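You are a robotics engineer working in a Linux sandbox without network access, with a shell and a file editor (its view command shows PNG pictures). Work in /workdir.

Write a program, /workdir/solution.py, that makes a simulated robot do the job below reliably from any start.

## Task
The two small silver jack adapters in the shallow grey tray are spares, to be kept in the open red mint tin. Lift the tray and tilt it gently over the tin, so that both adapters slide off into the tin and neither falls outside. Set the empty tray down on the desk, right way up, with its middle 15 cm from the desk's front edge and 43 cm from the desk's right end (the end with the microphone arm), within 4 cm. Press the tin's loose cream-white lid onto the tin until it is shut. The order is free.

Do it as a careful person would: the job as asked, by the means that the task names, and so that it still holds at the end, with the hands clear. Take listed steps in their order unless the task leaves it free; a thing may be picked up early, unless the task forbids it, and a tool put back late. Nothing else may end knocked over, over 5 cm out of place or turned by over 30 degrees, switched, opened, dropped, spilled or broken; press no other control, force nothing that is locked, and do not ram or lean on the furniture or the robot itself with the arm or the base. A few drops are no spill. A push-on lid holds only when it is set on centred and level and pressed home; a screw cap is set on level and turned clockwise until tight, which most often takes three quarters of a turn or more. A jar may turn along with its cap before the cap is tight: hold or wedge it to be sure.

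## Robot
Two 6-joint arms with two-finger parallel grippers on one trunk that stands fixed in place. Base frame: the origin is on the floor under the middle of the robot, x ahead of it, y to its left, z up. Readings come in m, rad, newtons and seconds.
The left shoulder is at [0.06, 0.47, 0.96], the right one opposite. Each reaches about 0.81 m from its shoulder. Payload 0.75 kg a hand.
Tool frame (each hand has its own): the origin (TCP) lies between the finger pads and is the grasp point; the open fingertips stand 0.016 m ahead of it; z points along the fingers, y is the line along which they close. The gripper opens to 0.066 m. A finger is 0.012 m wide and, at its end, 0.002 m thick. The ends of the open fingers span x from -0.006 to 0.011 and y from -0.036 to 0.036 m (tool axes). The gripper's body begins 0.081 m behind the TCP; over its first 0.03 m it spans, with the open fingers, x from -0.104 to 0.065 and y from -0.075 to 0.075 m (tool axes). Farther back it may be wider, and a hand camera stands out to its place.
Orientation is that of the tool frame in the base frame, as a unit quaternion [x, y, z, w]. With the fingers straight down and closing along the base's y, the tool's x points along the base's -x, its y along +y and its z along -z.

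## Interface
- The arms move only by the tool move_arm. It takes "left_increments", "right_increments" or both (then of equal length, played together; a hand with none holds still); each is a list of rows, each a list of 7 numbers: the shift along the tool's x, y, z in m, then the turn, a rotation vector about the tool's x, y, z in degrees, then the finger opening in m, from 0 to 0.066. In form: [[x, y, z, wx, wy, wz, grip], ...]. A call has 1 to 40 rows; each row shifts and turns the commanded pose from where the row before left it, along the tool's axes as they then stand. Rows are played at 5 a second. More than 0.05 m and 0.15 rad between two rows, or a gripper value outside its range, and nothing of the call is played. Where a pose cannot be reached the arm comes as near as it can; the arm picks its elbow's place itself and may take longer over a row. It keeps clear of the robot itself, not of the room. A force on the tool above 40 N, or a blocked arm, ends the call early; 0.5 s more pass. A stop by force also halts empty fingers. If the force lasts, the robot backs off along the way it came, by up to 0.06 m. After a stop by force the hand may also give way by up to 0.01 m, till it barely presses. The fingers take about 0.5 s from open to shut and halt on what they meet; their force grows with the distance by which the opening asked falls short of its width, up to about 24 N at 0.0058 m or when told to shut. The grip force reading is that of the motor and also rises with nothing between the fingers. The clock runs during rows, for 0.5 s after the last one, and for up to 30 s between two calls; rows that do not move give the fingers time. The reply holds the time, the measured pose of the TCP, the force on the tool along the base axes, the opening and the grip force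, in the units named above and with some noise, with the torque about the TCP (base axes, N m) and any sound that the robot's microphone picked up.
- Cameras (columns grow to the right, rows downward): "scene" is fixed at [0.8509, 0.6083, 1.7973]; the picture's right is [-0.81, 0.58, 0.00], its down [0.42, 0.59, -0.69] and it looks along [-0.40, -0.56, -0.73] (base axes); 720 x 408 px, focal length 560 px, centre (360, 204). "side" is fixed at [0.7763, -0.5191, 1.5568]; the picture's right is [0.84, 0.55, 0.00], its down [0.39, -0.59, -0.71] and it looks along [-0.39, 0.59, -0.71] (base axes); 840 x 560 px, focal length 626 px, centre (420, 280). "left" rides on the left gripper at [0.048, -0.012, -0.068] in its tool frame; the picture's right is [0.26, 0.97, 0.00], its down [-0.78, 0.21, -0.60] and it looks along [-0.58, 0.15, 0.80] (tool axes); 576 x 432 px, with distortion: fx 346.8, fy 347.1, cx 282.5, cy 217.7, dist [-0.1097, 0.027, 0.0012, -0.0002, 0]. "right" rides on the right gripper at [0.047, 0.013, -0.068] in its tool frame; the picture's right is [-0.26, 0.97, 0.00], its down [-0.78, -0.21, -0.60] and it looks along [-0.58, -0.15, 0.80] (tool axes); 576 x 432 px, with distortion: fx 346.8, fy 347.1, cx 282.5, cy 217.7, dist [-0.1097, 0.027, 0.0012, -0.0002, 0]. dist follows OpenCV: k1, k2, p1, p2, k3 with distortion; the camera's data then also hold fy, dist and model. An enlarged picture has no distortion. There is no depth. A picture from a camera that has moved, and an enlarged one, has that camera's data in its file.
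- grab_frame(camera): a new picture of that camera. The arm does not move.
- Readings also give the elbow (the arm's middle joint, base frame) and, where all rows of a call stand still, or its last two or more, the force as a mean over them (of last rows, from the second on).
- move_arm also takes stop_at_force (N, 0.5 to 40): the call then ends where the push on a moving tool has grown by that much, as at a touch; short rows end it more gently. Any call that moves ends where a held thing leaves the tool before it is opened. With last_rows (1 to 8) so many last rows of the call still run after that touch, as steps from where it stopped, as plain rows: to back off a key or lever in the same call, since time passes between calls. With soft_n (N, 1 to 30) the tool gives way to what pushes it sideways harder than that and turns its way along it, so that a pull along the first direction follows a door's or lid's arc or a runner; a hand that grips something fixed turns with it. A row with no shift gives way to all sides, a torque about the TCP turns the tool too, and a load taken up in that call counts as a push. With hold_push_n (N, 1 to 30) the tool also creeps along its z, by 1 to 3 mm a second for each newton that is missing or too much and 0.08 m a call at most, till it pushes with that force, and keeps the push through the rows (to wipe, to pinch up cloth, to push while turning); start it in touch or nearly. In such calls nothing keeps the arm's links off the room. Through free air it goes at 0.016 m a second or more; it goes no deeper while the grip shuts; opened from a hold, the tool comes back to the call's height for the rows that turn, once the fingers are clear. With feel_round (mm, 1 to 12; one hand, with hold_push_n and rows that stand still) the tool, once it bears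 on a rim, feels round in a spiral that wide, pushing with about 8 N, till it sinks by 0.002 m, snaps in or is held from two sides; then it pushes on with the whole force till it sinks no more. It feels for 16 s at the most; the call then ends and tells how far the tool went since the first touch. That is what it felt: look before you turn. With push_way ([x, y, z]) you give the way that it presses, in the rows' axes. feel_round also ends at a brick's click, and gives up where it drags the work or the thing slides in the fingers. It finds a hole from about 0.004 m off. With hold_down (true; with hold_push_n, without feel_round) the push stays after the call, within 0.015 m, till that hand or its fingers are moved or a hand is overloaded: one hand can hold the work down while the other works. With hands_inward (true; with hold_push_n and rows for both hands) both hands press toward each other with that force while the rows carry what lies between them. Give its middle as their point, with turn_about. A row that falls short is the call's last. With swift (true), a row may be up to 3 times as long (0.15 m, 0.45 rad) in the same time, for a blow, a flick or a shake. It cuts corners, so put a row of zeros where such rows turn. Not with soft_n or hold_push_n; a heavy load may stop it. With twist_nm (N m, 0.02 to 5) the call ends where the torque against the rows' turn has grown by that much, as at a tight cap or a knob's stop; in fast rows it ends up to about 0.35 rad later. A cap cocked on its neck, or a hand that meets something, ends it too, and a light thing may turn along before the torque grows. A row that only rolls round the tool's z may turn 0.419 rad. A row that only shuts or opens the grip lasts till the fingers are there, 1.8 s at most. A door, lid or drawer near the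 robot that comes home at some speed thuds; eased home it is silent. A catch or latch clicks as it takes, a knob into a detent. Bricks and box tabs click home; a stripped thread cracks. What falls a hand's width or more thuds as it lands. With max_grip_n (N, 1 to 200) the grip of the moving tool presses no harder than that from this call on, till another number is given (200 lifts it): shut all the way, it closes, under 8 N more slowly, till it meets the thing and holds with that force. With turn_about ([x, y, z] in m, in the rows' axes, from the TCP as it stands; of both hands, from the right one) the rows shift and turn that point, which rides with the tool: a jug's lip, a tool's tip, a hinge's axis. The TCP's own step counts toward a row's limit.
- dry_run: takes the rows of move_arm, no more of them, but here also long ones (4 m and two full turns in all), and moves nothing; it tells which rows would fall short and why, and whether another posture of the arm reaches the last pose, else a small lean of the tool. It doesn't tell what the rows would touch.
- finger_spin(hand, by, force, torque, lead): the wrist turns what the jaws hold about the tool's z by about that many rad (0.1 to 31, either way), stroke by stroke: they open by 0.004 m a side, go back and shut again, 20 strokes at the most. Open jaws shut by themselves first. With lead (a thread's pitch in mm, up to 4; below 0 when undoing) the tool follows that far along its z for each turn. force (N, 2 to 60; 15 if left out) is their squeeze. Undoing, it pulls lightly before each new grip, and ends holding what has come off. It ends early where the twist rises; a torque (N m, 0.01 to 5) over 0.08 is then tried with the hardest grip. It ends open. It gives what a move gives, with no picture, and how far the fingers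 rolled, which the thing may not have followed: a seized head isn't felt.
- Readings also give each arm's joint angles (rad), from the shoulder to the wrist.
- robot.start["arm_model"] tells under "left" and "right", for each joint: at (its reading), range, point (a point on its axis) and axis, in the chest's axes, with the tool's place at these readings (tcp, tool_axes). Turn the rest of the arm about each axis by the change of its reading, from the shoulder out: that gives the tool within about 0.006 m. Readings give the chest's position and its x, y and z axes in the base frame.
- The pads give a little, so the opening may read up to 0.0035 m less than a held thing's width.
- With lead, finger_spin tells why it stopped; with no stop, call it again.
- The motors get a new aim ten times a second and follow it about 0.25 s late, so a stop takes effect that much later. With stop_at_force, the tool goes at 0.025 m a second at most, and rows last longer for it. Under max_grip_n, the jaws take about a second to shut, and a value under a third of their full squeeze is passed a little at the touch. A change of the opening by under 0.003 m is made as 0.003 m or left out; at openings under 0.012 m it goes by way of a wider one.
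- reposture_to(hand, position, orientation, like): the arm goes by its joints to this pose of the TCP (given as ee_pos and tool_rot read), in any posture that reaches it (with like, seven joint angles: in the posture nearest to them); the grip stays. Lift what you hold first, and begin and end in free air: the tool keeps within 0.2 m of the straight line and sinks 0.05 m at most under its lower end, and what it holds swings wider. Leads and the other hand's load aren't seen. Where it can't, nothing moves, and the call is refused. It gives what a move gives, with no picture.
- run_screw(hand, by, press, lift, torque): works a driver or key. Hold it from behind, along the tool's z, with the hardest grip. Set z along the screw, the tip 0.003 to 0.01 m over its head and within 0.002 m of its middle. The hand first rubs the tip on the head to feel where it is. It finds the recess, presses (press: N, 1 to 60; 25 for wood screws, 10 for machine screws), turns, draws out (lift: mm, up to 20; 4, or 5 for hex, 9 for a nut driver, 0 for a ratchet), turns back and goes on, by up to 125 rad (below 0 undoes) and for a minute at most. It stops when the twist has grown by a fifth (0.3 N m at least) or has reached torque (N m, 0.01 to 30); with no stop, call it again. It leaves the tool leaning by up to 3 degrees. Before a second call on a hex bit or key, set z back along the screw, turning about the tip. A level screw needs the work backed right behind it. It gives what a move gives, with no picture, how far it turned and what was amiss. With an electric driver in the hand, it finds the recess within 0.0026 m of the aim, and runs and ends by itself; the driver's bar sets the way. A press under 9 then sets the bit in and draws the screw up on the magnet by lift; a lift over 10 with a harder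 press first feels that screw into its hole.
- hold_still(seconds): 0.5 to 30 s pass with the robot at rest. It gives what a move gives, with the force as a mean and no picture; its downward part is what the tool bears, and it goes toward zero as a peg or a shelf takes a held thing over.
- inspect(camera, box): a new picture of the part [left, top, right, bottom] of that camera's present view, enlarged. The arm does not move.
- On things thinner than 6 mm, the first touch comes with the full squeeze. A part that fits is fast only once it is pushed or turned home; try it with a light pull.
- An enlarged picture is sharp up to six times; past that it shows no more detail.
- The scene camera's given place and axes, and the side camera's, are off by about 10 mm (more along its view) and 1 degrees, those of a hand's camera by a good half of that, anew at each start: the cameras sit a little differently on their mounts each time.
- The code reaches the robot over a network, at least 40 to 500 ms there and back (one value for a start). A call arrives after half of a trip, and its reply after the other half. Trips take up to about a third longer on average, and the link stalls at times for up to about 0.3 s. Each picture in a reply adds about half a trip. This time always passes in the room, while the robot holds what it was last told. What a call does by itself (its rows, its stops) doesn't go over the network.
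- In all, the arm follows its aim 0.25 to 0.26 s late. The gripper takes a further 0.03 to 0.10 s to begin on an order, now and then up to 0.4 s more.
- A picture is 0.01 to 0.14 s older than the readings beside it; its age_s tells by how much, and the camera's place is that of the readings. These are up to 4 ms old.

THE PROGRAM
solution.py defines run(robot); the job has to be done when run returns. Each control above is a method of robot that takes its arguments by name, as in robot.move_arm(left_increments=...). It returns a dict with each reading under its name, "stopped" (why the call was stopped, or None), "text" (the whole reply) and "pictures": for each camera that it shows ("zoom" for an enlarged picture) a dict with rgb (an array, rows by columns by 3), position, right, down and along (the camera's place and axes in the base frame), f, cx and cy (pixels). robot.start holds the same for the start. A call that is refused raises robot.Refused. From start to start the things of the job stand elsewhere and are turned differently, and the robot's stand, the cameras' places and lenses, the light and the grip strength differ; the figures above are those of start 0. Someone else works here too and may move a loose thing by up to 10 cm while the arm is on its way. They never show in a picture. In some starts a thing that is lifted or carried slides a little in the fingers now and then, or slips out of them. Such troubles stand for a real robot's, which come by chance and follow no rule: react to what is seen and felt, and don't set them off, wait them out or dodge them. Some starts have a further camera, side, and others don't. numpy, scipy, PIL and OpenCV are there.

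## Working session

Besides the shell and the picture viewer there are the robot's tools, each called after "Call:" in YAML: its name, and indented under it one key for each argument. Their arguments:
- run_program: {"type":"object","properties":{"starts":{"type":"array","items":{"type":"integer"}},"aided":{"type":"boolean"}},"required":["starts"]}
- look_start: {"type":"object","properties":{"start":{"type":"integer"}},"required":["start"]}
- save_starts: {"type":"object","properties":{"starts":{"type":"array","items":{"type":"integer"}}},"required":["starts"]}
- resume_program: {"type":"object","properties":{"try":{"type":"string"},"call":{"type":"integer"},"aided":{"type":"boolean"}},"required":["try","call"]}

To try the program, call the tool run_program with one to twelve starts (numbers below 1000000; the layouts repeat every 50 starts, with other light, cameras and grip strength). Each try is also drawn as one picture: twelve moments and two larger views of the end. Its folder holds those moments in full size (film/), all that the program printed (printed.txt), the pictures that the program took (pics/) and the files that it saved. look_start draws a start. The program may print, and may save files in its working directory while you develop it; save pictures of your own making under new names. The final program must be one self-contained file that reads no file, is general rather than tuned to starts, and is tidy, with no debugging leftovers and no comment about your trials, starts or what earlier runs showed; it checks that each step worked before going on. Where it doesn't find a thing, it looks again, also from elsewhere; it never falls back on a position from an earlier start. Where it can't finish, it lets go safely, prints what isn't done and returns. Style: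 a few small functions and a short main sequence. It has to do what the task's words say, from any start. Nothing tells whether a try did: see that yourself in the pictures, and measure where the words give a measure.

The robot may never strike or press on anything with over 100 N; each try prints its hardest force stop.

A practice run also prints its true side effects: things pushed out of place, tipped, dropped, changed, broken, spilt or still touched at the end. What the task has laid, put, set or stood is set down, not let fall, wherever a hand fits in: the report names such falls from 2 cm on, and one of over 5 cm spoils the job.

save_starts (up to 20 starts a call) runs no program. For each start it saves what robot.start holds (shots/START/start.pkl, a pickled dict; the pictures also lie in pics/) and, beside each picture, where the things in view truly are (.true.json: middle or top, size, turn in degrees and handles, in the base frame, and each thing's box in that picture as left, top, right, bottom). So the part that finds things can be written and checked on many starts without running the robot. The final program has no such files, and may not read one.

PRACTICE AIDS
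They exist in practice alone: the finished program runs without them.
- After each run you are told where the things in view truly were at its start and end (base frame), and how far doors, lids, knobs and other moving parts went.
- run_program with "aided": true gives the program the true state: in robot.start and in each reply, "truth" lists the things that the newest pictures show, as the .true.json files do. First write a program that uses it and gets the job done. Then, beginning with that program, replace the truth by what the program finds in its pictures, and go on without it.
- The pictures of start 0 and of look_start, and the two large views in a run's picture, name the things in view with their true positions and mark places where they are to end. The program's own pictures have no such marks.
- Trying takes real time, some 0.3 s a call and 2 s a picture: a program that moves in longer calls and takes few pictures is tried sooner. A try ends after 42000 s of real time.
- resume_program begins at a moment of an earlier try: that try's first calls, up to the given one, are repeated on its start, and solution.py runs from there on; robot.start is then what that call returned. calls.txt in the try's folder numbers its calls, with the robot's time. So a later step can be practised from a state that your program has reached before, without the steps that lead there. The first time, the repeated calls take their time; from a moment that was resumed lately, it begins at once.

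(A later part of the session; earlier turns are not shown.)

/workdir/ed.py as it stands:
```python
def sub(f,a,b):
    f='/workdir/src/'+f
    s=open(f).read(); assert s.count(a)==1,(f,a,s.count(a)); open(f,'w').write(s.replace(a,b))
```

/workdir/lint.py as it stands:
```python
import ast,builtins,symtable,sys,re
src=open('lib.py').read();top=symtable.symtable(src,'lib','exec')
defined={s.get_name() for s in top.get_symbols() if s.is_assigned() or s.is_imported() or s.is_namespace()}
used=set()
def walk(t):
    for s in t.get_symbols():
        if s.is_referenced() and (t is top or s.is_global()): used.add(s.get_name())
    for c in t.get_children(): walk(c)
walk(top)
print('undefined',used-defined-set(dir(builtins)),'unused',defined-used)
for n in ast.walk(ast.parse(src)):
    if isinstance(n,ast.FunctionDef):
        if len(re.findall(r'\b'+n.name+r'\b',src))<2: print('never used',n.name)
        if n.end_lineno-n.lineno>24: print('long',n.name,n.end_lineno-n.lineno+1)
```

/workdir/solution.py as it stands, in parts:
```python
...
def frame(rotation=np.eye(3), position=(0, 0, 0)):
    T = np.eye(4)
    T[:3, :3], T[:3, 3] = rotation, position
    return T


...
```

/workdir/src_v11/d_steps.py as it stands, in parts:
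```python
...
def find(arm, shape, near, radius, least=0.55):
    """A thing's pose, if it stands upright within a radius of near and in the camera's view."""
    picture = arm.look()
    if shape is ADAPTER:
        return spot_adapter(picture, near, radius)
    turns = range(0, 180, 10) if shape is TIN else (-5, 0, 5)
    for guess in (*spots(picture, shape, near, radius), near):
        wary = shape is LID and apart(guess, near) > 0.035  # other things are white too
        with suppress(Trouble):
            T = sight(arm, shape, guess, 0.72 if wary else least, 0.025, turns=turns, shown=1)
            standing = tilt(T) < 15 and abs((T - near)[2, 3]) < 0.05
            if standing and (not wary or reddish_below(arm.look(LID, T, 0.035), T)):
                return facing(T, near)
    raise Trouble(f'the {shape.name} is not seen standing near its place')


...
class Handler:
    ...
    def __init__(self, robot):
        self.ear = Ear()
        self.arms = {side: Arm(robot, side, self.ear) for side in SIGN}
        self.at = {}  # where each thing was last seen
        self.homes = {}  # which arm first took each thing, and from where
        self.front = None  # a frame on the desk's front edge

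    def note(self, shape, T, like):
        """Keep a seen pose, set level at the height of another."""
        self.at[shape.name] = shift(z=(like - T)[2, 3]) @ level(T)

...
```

View /workdir/v/a.png

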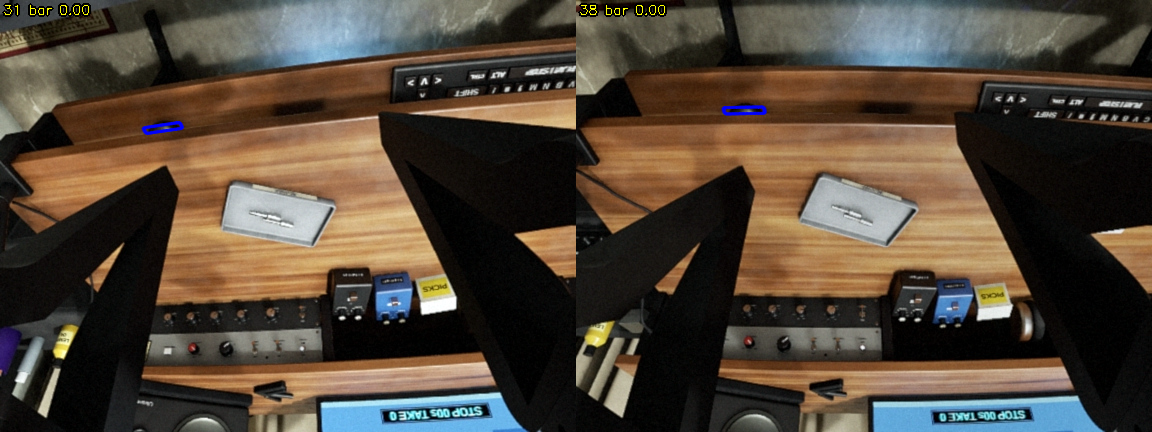

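```bash
cd /workdir && grep -l thud runs/*/trace.txt; for d in runs/05[0-9]_* runs/06*_*; do [ -f $d/trace.txt ] && awk -v n=${d#runs/} '/took/{t=$1;w=$3;p=($6==25)?"POUR":""} /STOP.*left the tool/{print n,w,p,"calls after take",$1-t,"row",$9}' $d/trace.txt; done; ls -d runs/05[0-9]_* runs/06*_* | wc -l; awk '$1>=288 && $1<=298' runs/064_start156/moves.txt | cut -c1-200
```

```text
runs/019_start36/trace.txt
runs/033_start38/trace.txt
runs/034_start36/trace.txt
runs/034_start6/trace.txt
runs/035_start38/trace.txt
runs/036_start39/trace.txt
runs/045_start26/trace.txt
runs/049_start70/trace.txt
runs/057_start86/trace.txt
runs/063_start150/trace.txt
runs/064_start156/trace.txt
050_start71 tin  calls after take 4 row 7
050_start76 tray  calls after take 4 row 8
050_start76 tray POUR calls after take 4 row 4
057_start104 tray POUR calls after take 8 row 5
057_start104 tray  calls after take 3 row 5
057_start87 tray  calls after take 3 row 5
057_start89 lid  calls after take 3 row 7
060_start100 tray  calls after take 4 row 7
060_start100 tray POUR calls after take 76 row 10
060_start104 lid  calls after take 2 row 5
060_start105 tray  calls after take 4 row 9
060_start109 tray POUR calls after take 8 row 1
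061_start100 tray POUR calls after take 5 row 1
061_start100 tray POUR calls after take 8 row 5
061_start112 tray POUR calls after take 7 row 1
062_start130 lid  calls after take 3 row 18
062_start133 tray POUR calls after take 74 row 9
063_start136 tray POUR calls after take 8 row 1
063_start138 tray POUR calls after take 7 row 8
063_start150 tray  calls after take 4 row 7
063_start153 tray  calls after take 4 row 6
063_start154 tray POUR calls after take 4 row 4
064_start151 tray POUR calls after take 5 row 1
064_start156 tray POUR calls after take 9 row 4
064_start156 adapter  calls after take 3 row 7
064_start156 adapter  calls after take 1 row 4
064_start156 tray  calls after take 5 row 1
064_start159 tray POUR calls after take 4 row 4
064_start164 tray  calls after take 4 row 8
90
288 r nudge<sink<touch_down pose 501.9,-211.5,820.5 cmd-pose -9,-2,-15 F [8, 5, 15] q [35, 33, 0, 92, -17, 42, 54] lag [0.1, 1.0, 1.1, 1.3, -0.5, -0.5] w 0.0304
289 r nudge<sink<touch_down pose 501.8,-211.7,820.5 cmd-pose -14,-3,-19 F [8, 2, 13] q [35, 33, 0, 92, -17, 42, 53] lag [0.3, 1.4, 1.2, 1.7, 0.4, -0.4] w 0.0299
290 r touch_down<g<take pose 501.6,-211.6,820.6 cmd-pose -8,-2,-11 F [3, 2, 8] q [35, 33, 0, 92, -17, 42, 53] lag [0.1, 0.8, 0.7, 1.0, 0.2, -0.3] w 0.0299
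291 r set_fingers<grip<g pose 501.1,-211.7,821.0 cmd-pose -7,-2,-12 F [2, 2, 10] q [35, 33, 0, 92, -17, 42, 53] lag [0.1, 0.9, 0.7, 1.0, -0.1, -0.6] w 0.0023
292 r nudge<settle<lift pose 499.6,-212.7,826.0 cmd-pose 4,6,21 F [3, 2, -10] q [35, 32, 0, 91, -17, 44, 53] lag [0.1, -2.3, -0.2, 0.8, -0.3, -0.6] w 0.0023
293 r nudge<settle<lift pose 502.4,-212.4,833.1 cmd-pose 1,4,17 F [9, 5, -9] q [35, 32, 0, 91, -17, 44, 53] lag [0.0, -2.2, 0.5, 0.6, -0.6, -1.0] w 0.0023
294 r lift<carry<place_tray pose 502.3,-212.2,833.4 cmd-pose 1,4,17 F [7, 5, -9] q [35, 32, 0, 91, -17, 44, 53] lag [0.0, -2.2, 0.5, 0.6, -0.6, -1.0] w 0.0023
295 r nudge<follow<carry pose 471.0,-234.9,832.7 cmd-pose -1,1,12 F [14, 9, -7] q [36, 28, 0, 97, -22, 48, 76] lag [0.1, -2.1, 0.9, 0.2, -0.3, -0.1] w 0.0
297 r set_fingers<let_go<clear pose 470.3,-235.3,832.9 cmd-pose 1,0,0 F [-5, -4, -2] q [36, 28, 0, 97, -22, 48, 76] lag [0.0, 0.0, 0.0, -0.2, -0.3, 0.1] w 0.0251
298 r nudge<let_go<clear pose 464.5,-233.0,887.9 cmd-pose 2,3,14 F [1, -1, -9] q [37, 23, 0, 94, -20, 56, 73] lag [-0.0, -1.6, -0.3, 0.4, -0.1, -0.4] w 0.0251
```

View /workdir/runs/064_start156/film.png

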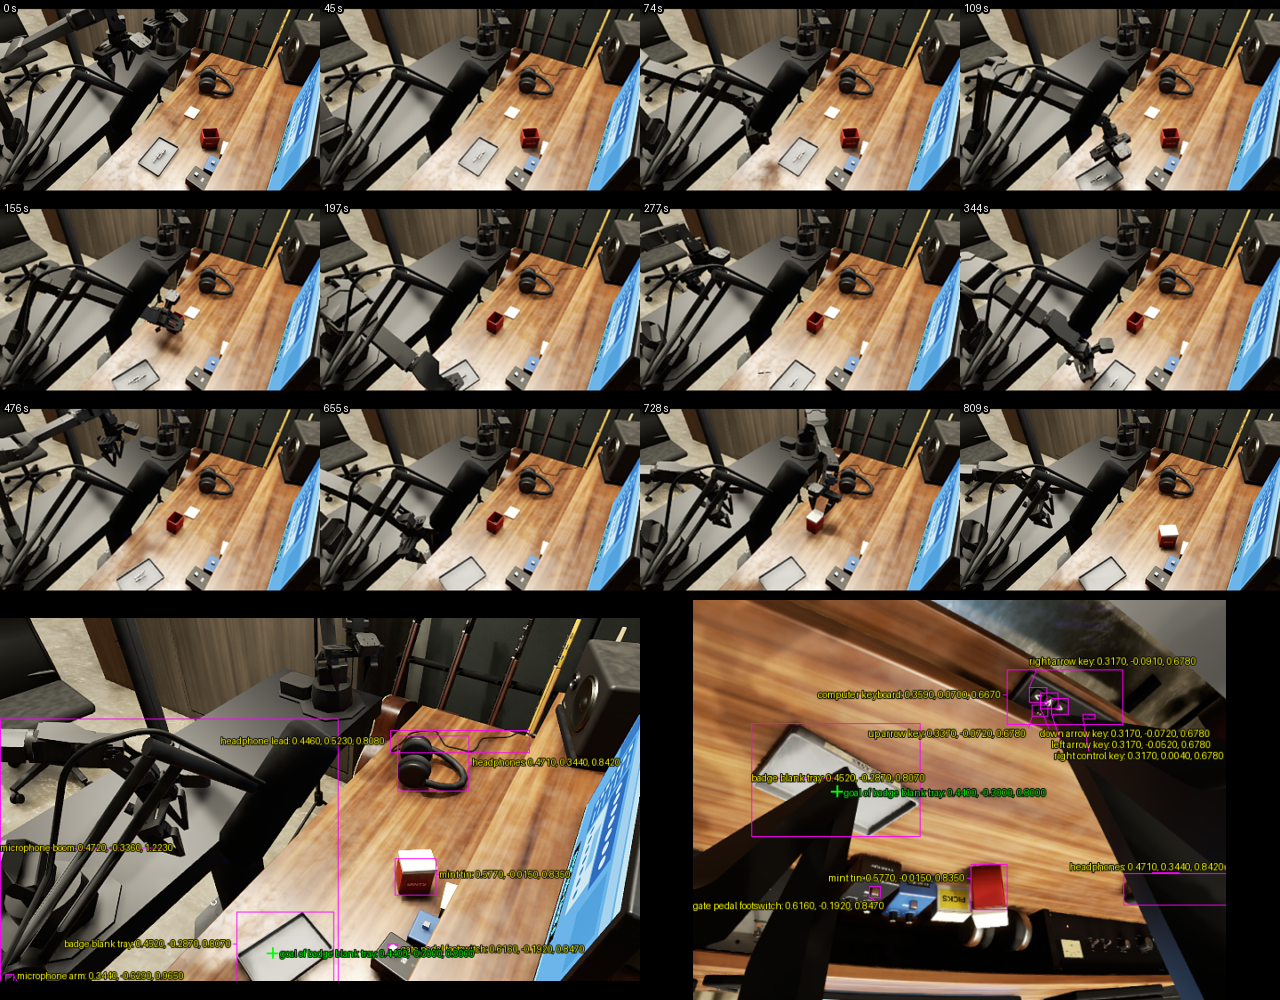

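```bash
cd /workdir && cp -r src src_v12 && cat > e1.py <<'E'
from ed import sub
sub('d_steps.py','''        self.front = None  # a frame on the desk's front edge''','''        self.front = frame()  # on the desk's front edge, once that has been measured''')
sub('d_steps.py','''            with suppress(Trouble):
                return self.note(shape, find(arm, shape, near, radius), near)
''','''            with suppress(Trouble):
                T = find(arm, shape, near, radius)
                if T[0, 3] > self.front[0, 3] - 0.015:  # else it is something below the desk
                    return self.note(shape, T, near)
''')
E
python3 e1.py; awk '$1>=226 && $1<=276' runs/064_start161/trace.txt | cut -c1-130; awk '$1>=236 && $1<=249' runs/064_start161/moves.txt | cut -c1-190; ./mk.sh; python3 lint.py; wc solution.py; grep -n "print\|open(\|truth\|pickle" solution.py
```

```text
228 #54 examine tray 0.71 436,-214,801/1,-3,69 G -9,-6,1 E 1,9,1/-1
229 #55 marks None
229 TRAY miss 21,11,0/0,0,4 true 145,457
232 #56 examine tray 0.72 436,-214,801/1,-3,69 G -9,-6,1 E 1,9,1/-1
234 #57 take tray 0.83 432,-219,792/2,-2,70 G -4,-5,-9 E -3,4,-8/-0
247 touch right 1,1,-13 8
248 grip TROUBLE the right hand has missed its grasp
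248 take TROUBLE the right hand has missed its grasp
255 #58 examine tray 0.65 362,-182,802/0,-3,70 G -5,-7,2 E 2,11,2/-0
258 #59 examine tray 0.79 359,-181,802/1,-3,69 G -9,-9,2 E -1,11,2/-1
259 #60 marks None
259 TRAY miss 18,95,0/0,0,4 true 70,487
262 #61 examine tray 0.79 359,-182,801/1,-3,69 G -6,-9,1 E -1,11,1/-1
264 #62 take tray 0.82 356,-188,792/3,-2,70 G -3,-6,-9 E -4,5,-8/-0
274 touch right 1,1,-8 10
275 grip right 0.0023
275 took tray right lean 20 to 437,-238,800/0,0,65
236 r nudge<settle<touch_down pose 454.5,-152.2,842.8 cmd-pose 1,2,-2 F [-13, -12, 1] q [45, 33, 0, 87, -19, 53, 76] lag [0.3, 0.6, -0.6, -0.5, 0.3, 0.1] w 0.0304
237 r nudge<settle<touch_down pose 454.4,-149.2,847.5 cmd-pose 3,6,17 F [0, -1, -9] q [45, 32, 0, 86, -19, 54, 76] lag [0.4, -1.7, -0.3, -0.5, -0.2, 0.5] w 0.0304
238 r nudge<sink<touch_down pose 453.8,-147.9,844.8 cmd-pose -2,-1,-7 F [1, 0, 4] q [45, 33, 0, 86, -19, 53, 76] lag [0.3, 0.6, 0.4, -0.9, -0.2, 0.7] w 0.0304
239 r nudge<sink<touch_down pose 453.9,-149.2,840.5 cmd-pose -1,-1,-6 F [4, 3, 7] q [45, 33, 0, 87, -19, 53, 76] lag [0.3, 0.7, 0.2, -0.9, 0.0, 0.7] w 0.0304
240 r nudge<sink<touch_down pose 454.2,-149.0,835.7 cmd-pose -1,-1,-6 F [1, 1, 5] q [45, 34, 0, 87, -19, 52, 77] lag [0.2, 0.6, 0.3, -1.0, -0.2, 1.0] w 0.0304
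241 r nudge<sink<touch_down pose 453.6,-149.6,831.7 cmd-pose -0,-1,-6 F [-2, -2, 5] q [45, 34, 0, 87, -19, 52, 77] lag [0.2, 0.5, 0.6, -1.3, -0.9, 1.2] w 0.0304
242 r nudge<sink<touch_down pose 456.4,-148.6,828.8 cmd-pose -2,-2,-7 F [3, 3, 6] q [45, 34, 0, 87, -20, 51, 78] lag [0.1, 0.5, 0.7, -0.7, -0.7, 0.3] w 0.0304
243 r nudge<sink<touch_down pose 452.4,-147.4,823.2 cmd-pose -1,-3,-6 F [2, 2, 4] q [45, 35, 0, 87, -19, 50, 77] lag [0.1, 0.4, 0.7, -0.8, -0.5, 0.6] w 0.0304
244 r nudge<sink<touch_down pose 453.2,-149.1,819.7 cmd-pose -0,-3,-7 F [3, 5, 5] q [45, 35, 0, 88, -20, 50, 77] lag [0.1, 0.7, 0.6, -1.3, -0.5, 1.2] w 0.0304
245 r nudge<sink<touch_down pose 453.8,-150.3,817.2 cmd-pose 0,-2,-9 F [-4, -2, 10] q [45, 35, 0, 88, -20, 50, 78] lag [0.1, 0.9, 0.4, -1.4, -0.8, 1.3] w 0.0302
246 r nudge<sink<touch_down pose 455.3,-148.8,817.0 cmd-pose -0,-3,-13 F [-5, -1, 14] q [45, 35, 0, 88, -21, 49, 79] lag [-0.0, 1.4, 0.3, -0.9, -0.8, 0.8] w 0.0313
247 r touch_down<g<take pose 455.3,-148.8,817.0 cmd-pose -0,-2,-7 F [-3, 0, 8] q [45, 35, 0, 88, -21, 49, 79] lag [-0.0, 0.7, 0.3, -0.5, -0.6, 0.4] w 0.0311
248 r set_fingers<grip<g pose 455.2,-149.2,817.1 cmd-pose -0,-1,-7 F [-2, 0, 8] q [45, 35, 0, 88, -21, 49, 78] lag [0.1, 0.8, 0.3, -0.8, -0.7, 0.8] w 0.0
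249 r set_fingers<let_go<clear pose 455.3,-148.6,817.2 cmd-pose -0,-2,-8 F [0, -1, 6] q [45, 35, 0, 88, -21, 49, 78] lag [0.0, 0.8, 0.3, -0.9, -0.6, 0.9] w 0.0248
undefined set() unused {'run'}
long fit 27
 1339  8109 63227 solution.py
1308:                print(f'Trouble: {trouble}.')
1335:        print(f'Not done: {", ".join(name for _, name in steps)}.')
1337:        print('The job is done.')
1339:        print('All steps are done, but the adapters could not both be made out in the tin.')
```

Call:
run_program:
  starts: [40,41,42,43,44,45,46,47,48,49]
  aided: false

```text
start 40: the program ran to its end; ended at 1001 s after 640 calls; force stops 0; side effects: none; picture: runs/065_start40/film.png
truly, at the start (base frame, m): badge blank tray middle [0.5, -0.18, 0.807], turned -90.0 degrees; mint tin middle [0.408, -0.095, 0.835], turned 86.0 degrees; jack adapter middle [0.5, -0.196, 0.809], turned -90.0 degrees; jack adapter middle [0.509, -0.171, 0.809], turned -90.0 degrees; studio desk top [0.52, -0.01, 0.8], turned -90.0 degrees; microphone boom middle [0.522, -0.336, 1.223], turned to 45.0 degrees (shut -5.0, open 45.0); headphones middle [0.521, 0.345, 0.842], turned -70.0 degrees; headphone lead middle [0.495, 0.523, 0.808]; microphone arm middle [0.395, -0.629, 0.965], turned to -20.0 degrees (shut -20.0, open 80.0); monitor controller source dial middle [0.735, 0.47, 0.867], turned to 0.0 degrees (shut 0.0, open 150.0); monitor controller mute switch middle [0.732, 0.4, 0.868], turned to -0.0 degrees (shut 0.0, open 38.0); monitor controller volume knob middle [0.733, 0.56, 0.862], turned to 108.0 degrees (shut 0.0, open 270.0); monitor controller mono switch middle [0.732, 0.355, 0.868], turned to -0.0 degrees (shut 0.0, open 38.0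)
truly, at the end (base frame, m): badge blank tray middle [0.5, -0.18, 0.807], turned -90.0 degrees; mint tin middle [0.408, -0.095, 0.835], turned 86.0 degrees; jack adapter middle [0.5, -0.196, 0.809], turned -90.0 degrees; jack adapter middle [0.509, -0.171, 0.809], turned -90.0 degrees; studio desk top [0.52, -0.01, 0.8], turned -90.0 degrees; headphones middle [0.521, 0.345, 0.842], turned -70.0 degrees; left control key middle [0.367, 0.236, 0.678], slid to -0.0 (shut 0.0, open 0.002); left alt key middle [0.367, 0.207, 0.678], slid to -0.0 (shut 0.0, open 0.002); left shift key middle [0.391, 0.235, 0.678], slid to -0.0 (shut 0.0, open 0.002); right arrow key middle [0.367, -0.091, 0.678], slid to -0.0 (shut 0.0, open 0.002); function key middle [0.367, 0.182, 0.678], slid to -0.0 (shut 0.0, open 0.002); z key middle [0.391, 0.21, 0.678], slid to -0.0 (shut 0.0, open 0.002); x key middle [0.391, 0.19, 0.678], slid to -0.0 (shut 0.0, open 0.002); mint tin lid middle [0.5, 0.1, 0.806], turned -90.0 degrees; down arrow key middle [0.367, -0.072, 0.678], slid to -0.0 (shut 0.0, open 0.002); c key middle [0.391, 0.171, 0.678], slid to -0.0 (shut 0.0, open 0.002)
truly, parts that move: microphone boom turns from -5 (shut) to 45 (open) degrees: 45 at the start, 45 to 45 on the way, 45 at the end; microphone arm turns from -20 (shut) to 80 (open) degrees: -20 at the start, -20 to -20 on the way, -20 at the end; monitor controller source dial turns from 0 (shut) to 150 (open) degrees: 0 at the start, 0 to 0 on the way, 0 at the end; monitor controller mute switch turns from 0 (shut) to 38 (open) degrees: -0 at the start, -0 to -0 on the way, -0 at the end; monitor controller volume knob turns from 0 (shut) to 270 (open) degrees: 108 at the start, 108 to 108 on the way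, 108 at the end; monitor controller mono switch turns from 0 (shut) to 38 (open) degrees: -0 at the start, -0 to -0 on the way, -0 at the end; left alt key slides from 0 (shut) to 2 (open) mm: -0 at the start, -0 to -0 on the way, -0 at the end; left control key slides from 0 (shut) to 2 (open) mm: -0 at the start, -0 to -0 on the way, -0 at the end
Trouble: the tin is not found.
Trouble: the tin is not found.
Trouble: the tin is not found.
Trouble: the tin is not found.
Trouble: the tin is not found.
Trouble: the tin is not found.
Trouble: the tin is not found.
Trouble: the tin is not found.
Trouble: the tin is not found.
Trouble: the tin is not found.
Not done: finding the things, pouring the adapters into the tin, setting the tray down at its goal, shutting the tin, putting the tin back with its lid shut.

start 41: the program ran to its end; ended at 541 s after 434 calls; force stops 0; side effects: none; picture: runs/065_start41/film.png
truly, at the start (base frame, m): badge blank tray middle [0.4, -0.13, 0.807], turned -90.0 degrees; mint tin middle [0.514, 0.008, 0.835], turned 41.0 degrees; jack adapter middle [0.4, -0.146, 0.809], turned -90.0 degrees; jack adapter middle [0.409, -0.121, 0.809], turned -90.0 degrees; studio desk top [0.42, 0.04, 0.8], turned -90.0 degrees; microphone boom middle [0.422, -0.286, 1.223], turned to 45.0 degrees (shut -5.0, open 45.0); mint tin lid middle [0.4, 0.15, 0.806], turned -90.0 degrees; gate pedal footswitch middle [0.566, -0.142, 0.847], slid to -0.0 (shut 0.0, open 0.004); preamp power switch middle [0.632, -0.24, 0.911], turned to 38.0 degrees (shut 0.0, open 38.0); preamp phantom switch middle [0.632, -0.285, 0.902], turned to -0.0 degrees (shut 0.0, open 38.0); headphones middle [0.421, 0.394, 0.842], turned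 -70.0 degrees; chorus pedal footswitch middle [0.596, -0.067, 0.847], slid to -0.0 (shut 0.0, open 0.004); gate pedal middle [0.6, -0.145, 0.82], turned -95.0 degrees; preamp pad switch middle [0.632, -0.33, 0.902], turned to -0.0 degrees (shut 0.0, open 38.0); gate pedal depth knob middle [0.633, -0.163, 0.848], turned to 108.0 degrees (shut 0.0, open 270.0); gate pedal level knob middle [0.635, -0.133, 0.848], turned to 108.0 degrees (shut 0.0, open 270.0)
truly, at the end (base frame, m): badge blank tray middle [0.379, -0.25, 0.807], turned -117.0 degrees; mint tin middle [0.517, 0.013, 0.835], turned 49.0 degrees; jack adapter middle [0.521, 0.002, 0.808], turned 44.0 degrees; jack adapter middle [0.509, 0.024, 0.808], turned 47.0 degrees; studio desk top [0.42, 0.04, 0.8], turned -90.0 degrees; headphones middle [0.421, 0.394, 0.842], turned -70.0 degrees; microphone arm middle [0.294, -0.579, 0.965], turned to -20.0 degrees (shut -20.0, open 80.0); microphone boom middle [0.422, -0.286, 1.223], turned to 45.0 degrees (shut -5.0, open 45.0); function key middle [0.267, 0.232, 0.678], slid to -0.0 (shut 0.0, open 0.002); space bar middle [0.267, 0.16, 0.678], slid to -0.0 (shut 0.0, open 0.002); headphone lead middle [0.396, 0.573, 0.808]; right arrow key middle [0.267, -0.041, 0.678], slid to -0.0 (shut 0.0, open 0.002); gate pedal footswitch middle [0.566, -0.142, 0.847], slid to -0.0 (shut 0.0, open 0.004); down arrow key middle [0.267, -0.022, 0.678], slid to -0.0 (shut 0.0, open 0.002); computer keyboard middle [0.309, 0.12, 0.667], turned -90.0 degrees; right alt key middle [0.267, 0.084, 0.678], slid to -0.0 (shut 0.0, open 0.002)
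truly, parts that move: microphone boom turns from -5 (shut) to 45 (open) degrees: 45 at the start, 45 to 45 on the way, 45 at the end; gate pedal footswitch slides from 0 (shut) to 4 (open) mm: -0 at the start, -0 to -0 on the way, -0 at the end; preamp power switch turns from 0 (shut) to 38 (open) degrees: 38 at the start, 38 to 38 on the way, 38 at the end; preamp phantom switch turns from 0 (shut) to 38 (open) degrees: -0 at the start, -0 to -0 on the way, -0 at the end; chorus pedal footswitch slides from 0 (shut) to 4 (open) mm: -0 at the start, -0 to -0 on the way, -0 at the end; preamp pad switch turns from 0 (shut) to 38 (open) degrees: -0 at the start, -0 to -0 on the way, -0 at the end; gate pedal depth knob turns from 0 (shut) to 270 (open) degrees: 108 at the start, 108 to 108 on the way, 108 at the end; gate pedal level knob turns from 0 (shut) to 270 (open) degrees: 108 at the start, 108 to 108 on the way, 108 at the end
Trouble: the right arm has stopped in row 6 (right hand): the held thing left the tool; the commanded pose is now the measured one.
Trouble: the right arm has stopped in row 6 (right hand): the held thing left the tool; the commanded pose is now the measured one.
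Trouble: the right hand has missed its grasp.
Trouble: the right arm has stopped in row 10 (right hand): the held thing left the tool; the commanded pose is now the measured one.
The job is done.

start 42: the program ran to its end; ended at 594 s after 414 calls; force stops 1, the hardest at 40 N; side effects: none; picture: runs/065_start42/film.png
truly, at the start (base frame, m): badge blank tray middle [0.45, -0.13, 0.807], turned -90.0 degrees; mint tin middle [0.535, 0.026, 0.835], turned -103.0 degrees; jack adapter middle [0.45, -0.146, 0.809], turned -90.0 degrees; jack adapter middle [0.459, -0.121, 0.809], turned -90.0 degrees; studio desk top [0.47, 0.04, 0.8], turned -90.0 degrees; microphone boom middle [0.472, -0.286, 1.223], turned to 45.0 degrees (shut -5.0, open 45.0); mint tin lid middle [0.45, 0.15, 0.806], turned -90.0 degrees; headphones middle [0.471, 0.394, 0.842], turned -70.0 degrees
truly, at the end (base frame, m): badge blank tray middle [0.423, -0.25, 0.807], turned -119.0 degrees; mint tin middle [0.542, 0.02, 0.835], turned -108.0 degrees; jack adapter middle [0.526, 0.025, 0.808], turned 73.0 degrees; jack adapter middle [0.548, 0.02, 0.808], turned -139.0 degrees; studio desk top [0.47, 0.04, 0.8], turned -90.0 degrees; microphone arm middle [0.344, -0.579, 0.965], turned to -20.0 degrees (shut -20.0, open 80.0); microphone boom middle [0.472, -0.286, 1.223], turned to 45.0 degrees (shut -5.0, open 45.0); computer mouse middle [0.39, -0.43, 0.679], turned -98.0 degrees; right arrow key middle [0.317, -0.041, 0.678], slid to -0.0 (shut 0.0, open 0.002); down arrow key middle [0.317, -0.022, 0.678], slid to -0.0 (shut 0.0, open 0.002); up arrow key middle [0.337, -0.022, 0.678], slid to -0.0 (shut 0.0, open 0.002); computer keyboard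 middle [0.359, 0.12, 0.667], turned -90.0 degrees; gate pedal footswitch middle [0.616, -0.142, 0.847], slid to -0.0 (shut 0.0, open 0.004); mint tin lid middle [0.542, 0.02, 0.876], turned -103.0 degrees
truly, parts that move: microphone boom turns from -5 (shut) to 45 (open) degrees: 45 at the start, 45 to 45 on the way, 45 at the end; microphone arm turns from -20 (shut) to 80 (open) degrees: -20 at the start, -20 to -20 on the way, -20 at the end; function key slides from 0 (shut) to 2 (open) mm: -0 at the start, -0 to -0 on the way, -0 at the end; v key slides from 0 (shut) to 2 (open) mm: -0 at the start, -0 to -0 on the way, -0 at the end; c key slides from 0 (shut) to 2 (open) mm: -0 at the start, -0 to -0 on the way, -0 at the end; left alt key slides from 0 (shut) to 2 (open) mm: -0 at the start, -0 to -0 on the way, -0 at the end; space bar slides from 0 (shut) to 2 (open) mm: -0 at the start, -0 to -0 on the way, -0 at the end; b key slides from 0 (shut) to 2 (open) mm: -0 at the start, -0 to -0 on the way, -0 at the end
Trouble: the right arm has stopped in row 1 (right hand): the force on the tool passed its limit at 40 N (the readings are from after the stop); the commanded pose is now the measured one.
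The job is done.

start 43: the program ran to its end; ended at 417 s after 341 calls; force stops 0; side effects: none; picture: runs/065_start43/film.png
truly, at the start (base frame, m): badge blank tray middle [0.5, -0.13, 0.807], turned -90.0 degrees; mint tin middle [0.424, 0.034, 0.835], turned 104.0 degrees; jack adapter middle [0.5, -0.146, 0.809], turned -90.0 degrees; jack adapter middle [0.509, -0.121, 0.809], turned -90.0 degrees; studio desk top [0.52, 0.04, 0.8], turned -90.0 degrees; microphone boom middle [0.522, -0.286, 1.223], turned to 45.0 degrees (shut -5.0, open 45.0); mint tin lid middle [0.5, 0.15, 0.806], turned -90.0 degrees
truly, at the end (base frame, m): badge blank tray middle [0.484, -0.251, 0.807], turned -114.0 degrees; mint tin middle [0.385, 0.076, 0.835], turned 108.0 degrees; jack adapter middle [0.388, 0.077, 0.808], turned 120.0 degrees; jack adapter middle [0.375, 0.068, 0.808], turned -73.0 degrees; studio desk top [0.52, 0.04, 0.8], turned -90.0 degrees; mint tin lid middle [0.385, 0.076, 0.876], turned -74.0 degrees; headphones middle [0.521, 0.394, 0.842], turned -70.0 degrees; microphone arm middle [0.394, -0.579, 0.965], turned to -20.0 degrees (shut -20.0, open 80.0); space bar middle [0.367, 0.16, 0.678], slid to -0.0 (shut 0.0, open 0.002); microphone boom middle [0.522, -0.286, 1.223], turned to 45.0 degrees (shut -5.0, open 45.0); computer mouse middle [0.44, -0.43, 0.679], turned -98.0 degrees; right arrow key middle [0.367, -0.041, 0.678], slid to -0.0 (shut 0.0, open 0.002); down arrow key middle [0.367, -0.022, 0.678], slid to -0.0 (shut 0.0, open 0.002); right alt key middle [0.367, 0.084, 0.678], slid to -0.0 (shut 0.0, open 0.002); up arrow key middle [0.387, -0.022, 0.678], slid to -0.0 (shut 0.0, open 0.002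); headphone lead middle [0.496, 0.573, 0.808]
truly, parts that move: microphone boom turns from -5 (shut) to 45 (open) degrees: 45 at the start, 45 to 45 on the way, 45 at the end; microphone arm turns from -20 (shut) to 80 (open) degrees: -20 at the start, -20 to -20 on the way, -20 at the end; function key slides from 0 (shut) to 2 (open) mm: -0 at the start, -0 to -0 on the way, -0 at the end; left alt key slides from 0 (shut) to 2 (open) mm: -0 at the start, -0 to -0 on the way, -0 at the end; space bar slides from 0 (shut) to 2 (open) mm: -0 at the start, -0 to -0 on the way, -0 at the end; left control key slides from 0 (shut) to 2 (open) mm: -0 at the start, -0 to -0 on the way, -0 at the end; right alt key slides from 0 (shut) to 2 (open) mm: -0 at the start, -0 to -0 on the way, -0 at the end; slash key slides from 0 (shut) to 2 (open) mm: -0 at the start, -0 to -0 on the way, -0 at the end
Trouble: the tin is not seen where it should be.
The job is done.

start 44: the program ran to its end; ended at 519 s after 355 calls; force stops 2, the hardest at 40 N; side effects: none; picture: runs/065_start44/film.png
truly, at the start (base frame, m): badge blank tray middle [0.4, -0.13, 0.807], turned -90.0 degrees; mint tin middle [0.483, 0.118, 0.835], turned 94.0 degrees; jack adapter middle [0.4, -0.146, 0.809], turned -90.0 degrees; jack adapter middle [0.409, -0.121, 0.809], turned -90.0 degrees; studio desk top [0.42, 0.04, 0.8], turned -90.0 degrees; microphone boom middle [0.422, -0.286, 1.223], turned to 45.0 degrees (shut -5.0, open 45.0); mint tin lid middle [0.4, 0.15, 0.806], turned -90.0 degrees; gate pedal footswitch middle [0.566, -0.142, 0.847], slid to -0.0 (shut 0.0, open 0.004); headphones middle [0.421, 0.395, 0.842], turned -70.0 degrees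; chorus pedal footswitch middle [0.596, -0.067, 0.847], slid to -0.0 (shut 0.0, open 0.004); preamp power switch middle [0.632, -0.239, 0.911], turned to 38.0 degrees (shut 0.0, open 38.0); gate pedal middle [0.6, -0.145, 0.82], turned -95.0 degrees
truly, at the end (base frame, m): badge blank tray middle [0.38, -0.252, 0.807], turned -114.0 degrees; mint tin middle [0.489, 0.115, 0.835], turned 93.0 degrees; jack adapter middle [0.481, 0.109, 0.808], turned 116.0 degrees; jack adapter middle [0.493, 0.117, 0.808], turned 123.0 degrees; studio desk top [0.42, 0.04, 0.8], turned -90.0 degrees; headphones middle [0.421, 0.395, 0.842], turned -70.0 degrees; microphone arm middle [0.295, -0.579, 0.965], turned to -20.0 degrees (shut -20.0, open 80.0); microphone boom middle [0.422, -0.286, 1.223], turned to 45.0 degrees (shut -5.0, open 45.0); mint tin lid middle [0.489, 0.115, 0.876], turned 94.0 degrees; headphone lead middle [0.395, 0.573, 0.808]; right arrow key middle [0.267, -0.041, 0.678], slid to -0.0 (shut 0.0, open 0.002); gate pedal footswitch middle [0.566, -0.142, 0.847], slid to -0.0 (shut 0.0, open 0.004); down arrow key middle [0.267, -0.022, 0.678], slid to -0.0 (shut 0.0, open 0.002); computer keyboard middle [0.309, 0.12, 0.667], turned -90.0 degrees; right alt key middle [0.267, 0.084, 0.678], slid to -0.0 (shut 0.0, open 0.002); left arrow key middle [0.267, -0.002, 0.678], slid to -0.0 (shut 0.0, open 0.002)
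truly, parts that move: microphone boom turns from -5 (shut) to 45 (open) degrees: 45 at the start, 45 to 45 on the way, 45 at the end; gate pedal footswitch slides from 0 (shut) to 4 (open) mm: -0 at the start, -0 to -0 on the way, -0 at the end; chorus pedal footswitch slides from 0 (shut) to 4 (open) mm: -0 at the start, -0 to -0 on the way, -0 at the end; preamp power switch turns from 0 (shut) to 38 (open) degrees: 38 at the start, 38 to 38 on the way, 38 at the end; microphone arm turns from -20 (shut) to 80 (open) degrees: -20 at the start, -20 to -20 on the way, -20 at the end; monitor controller mono switch turns from 0 (shut) to 38 (open) degrees: -0 at the start, -0 to -0 on the way, -0 at the end; function key slides from 0 (shut) to 2 (open) mm: -0 at the start, -0 to -0 on the way, -0 at the end; space bar slides from 0 (shut) to 2 (open) mm: -0 at the start, -0 to -0 on the way, -0 at the end
Trouble: the left arm has stopped in row 6 (left hand): the held thing left the tool; the commanded pose is now the measured one.
Trouble: the left arm has stopped in row 6 (left hand): the held thing left the tool; the commanded pose is now the measured one.
Trouble: the left hand has missed its grasp.
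The job is done.

start 45: the program ran to its end; ended at 401 s after 343 calls; force stops 0; side effects: none; picture: runs/065_start45/film.png
truly, at the start (base frame, m): badge blank tray middle [0.45, -0.13, 0.807], turned -90.0 degrees; mint tin middle [0.556, -0.031, 0.835], turned 62.0 degrees; jack adapter middle [0.45, -0.146, 0.809], turned -90.0 degrees; jack adapter middle [0.459, -0.121, 0.809], turned -90.0 degrees; studio desk top [0.47, 0.04, 0.8], turned -90.0 degrees; microphone boom middle [0.472, -0.286, 1.223], turned to 45.0 degrees (shut -5.0, open 45.0); mint tin lid middle [0.45, 0.15, 0.806], turned -90.0 degrees; microphone arm middle [0.345, -0.579, 0.965], turned to -20.0 degrees (shut -20.0, open 80.0); gate pedal footswitch middle [0.616, -0.142, 0.847], slid to -0.0 (shut 0.0, open 0.004); headphones middle [0.471, 0.395, 0.842], turned -70.0 degrees; preamp power switch middle [0.682, -0.239, 0.911], turned to 38.0 degrees (shut 0.0, open 38.0)
truly, at the end (base frame, m): badge blank tray middle [0.427, -0.242, 0.807], turned -115.0 degrees; mint tin middle [0.554, -0.032, 0.835], turned 63.0 degrees; jack adapter middle [0.57, -0.034, 0.813], turned 68.0 degrees; jack adapter middle [0.555, -0.032, 0.808], turned 116.0 degrees; studio desk top [0.47, 0.04, 0.8], turned -90.0 degrees; headphones middle [0.471, 0.395, 0.842], turned -70.0 degrees; microphone arm middle [0.345, -0.579, 0.965], turned to -20.0 degrees (shut -20.0, open 80.0); microphone boom middle [0.472, -0.286, 1.223], turned to 45.0 degrees (shut -5.0, open 45.0); computer mouse middle [0.39, -0.43, 0.679], turned -98.0 degrees; right arrow key middle [0.317, -0.041, 0.678], slid to -0.0 (shut 0.0, open 0.002); down arrow key middle [0.317, -0.022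, 0.678], slid to -0.0 (shut 0.0, open 0.002); computer keyboard middle [0.359, 0.12, 0.667], turned -90.0 degrees; left arrow key middle [0.317, -0.002, 0.678], slid to -0.0 (shut 0.0, open 0.002); mint tin lid middle [0.554, -0.032, 0.876], turned -115.0 degrees; right control key middle [0.317, 0.054, 0.678], slid to -0.0 (shut 0.0, open 0.002); gate pedal footswitch middle [0.616, -0.142, 0.847], slid to -0.0 (shut 0.0, open 0.004)
truly, parts that move: microphone boom turns from -5 (shut) to 45 (open) degrees: 45 at the start, 45 to 45 on the way, 45 at the end; microphone arm turns from -20 (shut) to 80 (open) degrees: -20 at the start, -20 to -20 on the way, -20 at the end; gate pedal footswitch slides from 0 (shut) to 4 (open) mm: -0 at the start, -0 to -0 on the way, -0 at the end; preamp power switch turns from 0 (shut) to 38 (open) degrees: 38 at the start, 38 to 38 on the way, 38 at the end; right arrow key slides from 0 (shut) to 2 (open) mm: -0 at the start, -0 to -0 on the way, -0 at the end; down arrow key slides from 0 (shut) to 2 (open) mm: -0 at the start, -0 to -0 on the way, -0 at the end; function key slides from 0 (shut) to 2 (open) mm: -0 at the start, -0 to -0 on the way, -0 at the end; left alt key slides from 0 (shut) to 2 (open) mm: -0 at the start, -0 to -0 on the way, -0 at the end
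The job is done.

start 46: the program ran to its end; ended at 610 s after 367 calls; force stops 0; side effects: none; picture: runs/065_start46/film.png
truly, at the start (base frame, m): badge blank tray middle [0.45, -0.08, 0.807], turned -90.0 degrees; mint tin middle [0.529, 0.141, 0.835], turned -70.0 degrees; jack adapter middle [0.45, -0.096, 0.809], turned -90.0 degrees; jack adapter middle [0.459, -0.071, 0.809], turned -90.0 degrees; studio desk top [0.47, 0.09, 0.8], turned -90.0 degrees; microphone boom middle [0.472, -0.236, 1.223], turned to 45.0 degrees (shut -5.0, open 45.0); mint tin lid middle [0.45, 0.2, 0.806], turned -90.0 degrees; headphones middle [0.471, 0.445, 0.842], turned -70.0 degrees; gate pedal footswitch middle [0.616, -0.092, 0.847], slid to -0.0 (shut 0.0, open 0.004)
truly, at the end (base frame, m): badge blank tray middle [0.438, -0.21, 0.807], turned -115.0 degrees; mint tin middle [0.534, 0.14, 0.835], turned -68.0 degrees; jack adapter middle [0.537, 0.139, 0.808], turned 103.0 degrees; jack adapter middle [0.519, 0.135, 0.808], turned -70.0 degrees; studio desk top [0.47, 0.09, 0.8], turned -90.0 degrees; microphone arm middle [0.345, -0.529, 0.965], turned to -20.0 degrees (shut -20.0, open 80.0); headphones middle [0.471, 0.445, 0.842], turned -70.0 degrees; computer mouse middle [0.39, -0.38, 0.679], turned -98.0 degrees; microphone boom middle [0.472, -0.236, 1.223], turned to 45.0 degrees (shut -5.0, open 45.0); mint tin lid middle [0.534, 0.14, 0.876], turned -70.0 degrees; computer keyboard middle [0.359, 0.17, 0.667], turned -90.0 degrees; vocal microphone lead middle [0.498, -0.558, 0.824]; right arrow key middle [0.317, 0.009, 0.678], slid to -0.0 (shut 0.0, open 0.002); headphone lead middle [0.445, 0.623, 0.808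]
truly, parts that move: microphone boom turns from -5 (shut) to 45 (open) degrees: 45 at the start, 45 to 45 on the way, 45 at the end; gate pedal footswitch slides from 0 (shut) to 4 (open) mm: -0 at the start, -0 to -0 on the way, -0 at the end; microphone arm turns from -20 (shut) to 80 (open) degrees: -20 at the start, -20 to -20 on the way, -20 at the end; space bar slides from 0 (shut) to 2 (open) mm: -0 at the start, -0 to -0 on the way, -0 at the end; n key slides from 0 (shut) to 2 (open) mm: -0 at the start, -0 to -0 on the way, -0 at the end; m key slides from 0 (shut) to 2 (open) mm: -0 at the start, -0 to -0 on the way, -0 at the end; b key slides from 0 (shut) to 2 (open) mm: -0 at the start, -0 to -0 on the way, -0 at the end; comma key slides from 0 (shut) to 2 (open) mm: -0 at the start, -0 to -0 on the way, -0 at the end
Trouble: the right arm has stopped in row 1 (right hand): the held thing left the tool; the commanded pose is now the measured one.
The job is done.

start 47: the program ran to its end; ended at 480 s after 305 calls; force stops 0; side effects: none; picture: runs/065_start47/film.png
truly, at the start (base frame, m): badge blank tray middle [0.45, -0.13, 0.807], turned -90.0 degrees; mint tin middle [0.401, 0.032, 0.835], turned -177.0 degrees; jack adapter middle [0.45, -0.146, 0.809], turned -90.0 degrees; jack adapter middle [0.459, -0.121, 0.809], turned -90.0 degrees; studio desk top [0.47, 0.04, 0.8], turned -90.0 degrees; microphone boom middle [0.472, -0.286, 1.223], turned to 45.0 degrees (shut -5.0, open 45.0); mint tin lid middle [0.45, 0.15, 0.806], turned -90.0 degrees; gate pedal footswitch middle [0.616, -0.142, 0.847], slid to -0.0 (shut 0.0, open 0.004); microphone arm middle [0.345, -0.579, 0.965], turned to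 -20.0 degrees (shut -20.0, open 80.0); preamp power switch middle [0.682, -0.239, 0.911], turned to 38.0 degrees (shut 0.0, open 38.0); preamp phantom switch middle [0.682, -0.285, 0.902], turned to -0.0 degrees (shut 0.0, open 38.0); headphones middle [0.471, 0.395, 0.842], turned -70.0 degrees
truly, at the end (base frame, m): badge blank tray middle [0.443, -0.256, 0.807], turned -116.0 degrees; mint tin middle [0.4, 0.03, 0.835], turned -177.0 degrees; jack adapter middle [0.396, 0.036, 0.808], turned -148.0 degrees; jack adapter middle [0.404, 0.014, 0.808], turned -176.0 degrees; studio desk top [0.47, 0.04, 0.8], turned -90.0 degrees; headphones middle [0.471, 0.395, 0.842], turned -70.0 degrees; microphone arm middle [0.345, -0.579, 0.965], turned to -20.0 degrees (shut -20.0, open 80.0); mint tin lid middle [0.4, 0.03, 0.876], turned 3.0 degrees; microphone boom middle [0.472, -0.286, 1.223], turned to 45.0 degrees (shut -5.0, open 45.0); computer mouse middle [0.39, -0.43, 0.679], turned -98.0 degrees; right arrow key middle [0.317, -0.041, 0.678], slid to -0.0 (shut 0.0, open 0.002); headphone lead middle [0.445, 0.573, 0.808]; computer keyboard middle [0.359, 0.12, 0.667], turned -90.0 degrees; gate pedal footswitch middle [0.616, -0.142, 0.847], slid to -0.0 (shut 0.0, open 0.004)
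truly, parts that move: microphone boom turns from -5 (shut) to 45 (open) degrees: 45 at the start, 45 to 45 on the way, 45 at the end; gate pedal footswitch slides from 0 (shut) to 4 (open) mm: -0 at the start, -0 to -0 on the way, -0 at the end; microphone arm turns from -20 (shut) to 80 (open) degrees: -20 at the start, -20 to -20 on the way, -20 at the end; preamp power switch turns from 0 (shut) to 38 (open) degrees: 38 at the start, 38 to 38 on the way, 38 at the end; preamp phantom switch turns from 0 (shut) to 38 (open) degrees: -0 at the start, -0 to -0 on the way, -0 at the end; function key slides from 0 (shut) to 2 (open) mm: -0 at the start, -0 to -0 on the way, -0 at the end; space bar slides from 0 (shut) to 2 (open) mm: -0 at the start, -0 to -0 on the way, -0 at the end; left alt key slides from 0 (shut) to 2 (open) mm: -0 at the start, -0 to -0 on the way, -0 at the end
The job is done.

start 48: the program ran to its end; ended at 403 s after 336 calls; force stops 0; side effects: none; picture: runs/065_start48/film.png
truly, at the start (base frame, m): badge blank tray middle [0.45, -0.13, 0.807], turned -90.0 degrees; mint tin middle [0.557, 0.135, 0.835], turned 78.0 degrees; jack adapter middle [0.45, -0.146, 0.809], turned -90.0 degrees; jack adapter middle [0.459, -0.121, 0.809], turned -90.0 degrees; studio desk top [0.47, 0.04, 0.8], turned -90.0 degrees; microphone boom middle [0.472, -0.286, 1.223], turned to 45.0 degrees (shut -5.0, open 45.0); mint tin lid middle [0.45, 0.15, 0.806], turned -90.0 degrees; headphones middle [0.471, 0.394, 0.842], turned -70.0 degrees; gate pedal footswitch middle [0.616, -0.142, 0.847], slid to -0.0 (shut 0.0, open 0.004)
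truly, at the end (base frame, m): badge blank tray middle [0.436, -0.24, 0.807], turned -114.0 degrees; mint tin middle [0.568, 0.135, 0.835], turned 87.0 degrees; jack adapter middle [0.553, 0.131, 0.808], turned 92.0 degrees; jack adapter middle [0.572, 0.144, 0.808], turned -51.0 degrees; studio desk top [0.47, 0.04, 0.8], turned -90.0 degrees; headphones middle [0.471, 0.394, 0.842], turned -70.0 degrees; microphone arm middle [0.344, -0.579, 0.965], turned to -20.0 degrees (shut -20.0, open 80.0); microphone boom middle [0.472, -0.286, 1.223], turned to 45.0 degrees (shut -5.0, open 45.0); computer mouse middle [0.39, -0.43, 0.679], turned -98.0 degrees; right arrow key middle [0.317, -0.041, 0.678], slid to -0.0 (shut 0.0, open 0.002); mint tin lid middle [0.568, 0.135, 0.876], turned -93.0 degrees; headphone lead middle [0.446, 0.573, 0.808]; down arrow key middle [0.317, -0.022, 0.678], slid to -0.0 (shut 0.0, open 0.002); up arrow key middle [0.337, -0.022, 0.678], slid to -0.0 (shut 0.0, open 0.002); computer keyboard middle [0.359, 0.12, 0.667], turned -90.0 degrees; gate pedal footswitch middle [0.616, -0.142, 0.847], slid to -0.0 (shut 0.0, open 0.004)
truly, parts that move: microphone boom turns from -5 (shut) to 45 (open) degrees: 45 at the start, 45 to 45 on the way, 45 at the end; gate pedal footswitch slides from 0 (shut) to 4 (open) mm: -0 at the start, -0 to -0 on the way, -0 at the end; microphone arm turns from -20 (shut) to 80 (open) degrees: -20 at the start, -20 to -20 on the way, -20 at the end; function key slides from 0 (shut) to 2 (open) mm: -0 at the start, -0 to -0 on the way, -0 at the end; left alt key slides from 0 (shut) to 2 (open) mm: -0 at the start, -0 to -0 on the way, -0 at the end; v key slides from 0 (shut) to 2 (open) mm: -0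 at the start, -0 to -0 on the way, -0 at the end; x key slides from 0 (shut) to 2 (open) mm: -0 at the start, -0 to -0 on the way, -0 at the end; space bar slides from 0 (shut) to 2 (open) mm: -0 at the start, -0 to -0 on the way, -0 at the end
The job is done.

start 49: the program ran to its end; ended at 387 s after 323 calls; force stops 0; side effects: none; picture: runs/065_start49/film.png
truly, at the start (base frame, m): badge blank tray middle [0.4, -0.08, 0.807], turned -90.0 degrees; mint tin middle [0.486, 0.18, 0.835], turned -89.0 degrees; jack adapter middle [0.4, -0.096, 0.809], turned -90.0 degrees; jack adapter middle [0.409, -0.071, 0.809], turned -90.0 degrees; studio desk top [0.42, 0.09, 0.8], turned -90.0 degrees; microphone boom middle [0.422, -0.236, 1.223], turned to 45.0 degrees (shut -5.0, open 45.0); mint tin lid middle [0.4, 0.2, 0.806], turned -90.0 degrees; headphones middle [0.421, 0.444, 0.842], turned -70.0 degrees; gate pedal footswitch middle [0.566, -0.092, 0.847], slid to -0.0 (shut 0.0, open 0.004); pick box lid middle [0.62, 0.065, 0.849], turned -78.0 degrees; preamp power switch middle [0.632, -0.19, 0.911], turned to 38.0 degrees (shut 0.0, open 38.0); chorus pedal footswitch middle [0.596, -0.017, 0.847], slid to -0.0 (shut 0.0, open 0.004); gate pedal middle [0.6, -0.095, 0.82], turned -95.0 degrees; pick box middle [0.62, 0.065, 0.823], turned -78.0 degrees; preamp phantom switch middle [0.632, -0.235, 0.902], turned to -0.0 degrees (shut 0.0, open 38.0)
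truly, at the end (base frame, m): badge blank tray middle [0.379, -0.191, 0.807], turned -111.0 degrees; mint tin middle [0.491, 0.184, 0.835], turned -90.0 degrees; jack adapter middle [0.485, 0.177, 0.813], turned 58.0 degrees; jack adapter middle [0.496, 0.185, 0.808], turned 120.0 degrees; studio desk top [0.42, 0.09, 0.8], turned -90.0 degrees; headphones middle [0.421, 0.444, 0.842], turned -70.0 degrees; mint tin lid middle [0.491, 0.184, 0.876], turned -89.0 degrees; microphone boom middle [0.422, -0.236, 1.223], turned to 45.0 degrees (shut -5.0, open 45.0); space bar middle [0.267, 0.21, 0.678], slid to -0.0 (shut 0.0, open 0.002); right alt key middle [0.267, 0.134, 0.678], slid to -0.0 (shut 0.0, open 0.002); computer keyboard middle [0.309, 0.17, 0.667], turned -90.0 degrees; right control key middle [0.267, 0.104, 0.678], slid to -0.0 (shut 0.0, open 0.002); gate pedal footswitch middle [0.566, -0.092, 0.847], slid to -0.0 (shut 0.0, open 0.004); right arrow key middle [0.267, 0.009, 0.678], slid to -0.0 (shut 0.0, open 0.002); headphone lead middle [0.396, 0.623, 0.808]; left arrow key middle [0.267, 0.048, 0.678], slid to -0.0 (shut 0.0, open 0.002)
truly, parts that move: microphone boom turns from -5 (shut) to 45 (open) degrees: 45 at the start, 45 to 45 on the way, 45 at the end; gate pedal footswitch slides from 0 (shut) to 4 (open) mm: -0 at the start, -0 to -0 on the way, -0 at the end; preamp power switch turns from 0 (shut) to 38 (open) degrees: 38 at the start, 38 to 38 on the way, 38 at the end; chorus pedal footswitch slides from 0 (shut) to 4 (open) mm: -0 at the start, -0 to -0 on the way, -0 at the end; preamp phantom switch turns from 0 (shut) to 38 (open) degrees: -0 at the start, -0 to -0 on the way, -0 at the end; microphone arm turns from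 -20 (shut) to 80 (open) degrees: -20 at the start, -20 to -20 on the way, -20 at the end; space bar slides from 0 (shut) to 2 (open) mm: -0 at the start, -0 to -0 on the way, -0 at the end; right alt key slides from 0 (shut) to 2 (open) mm: -0 at the start, -0 to -0 on the way, -0 at the end
The job is done.
```

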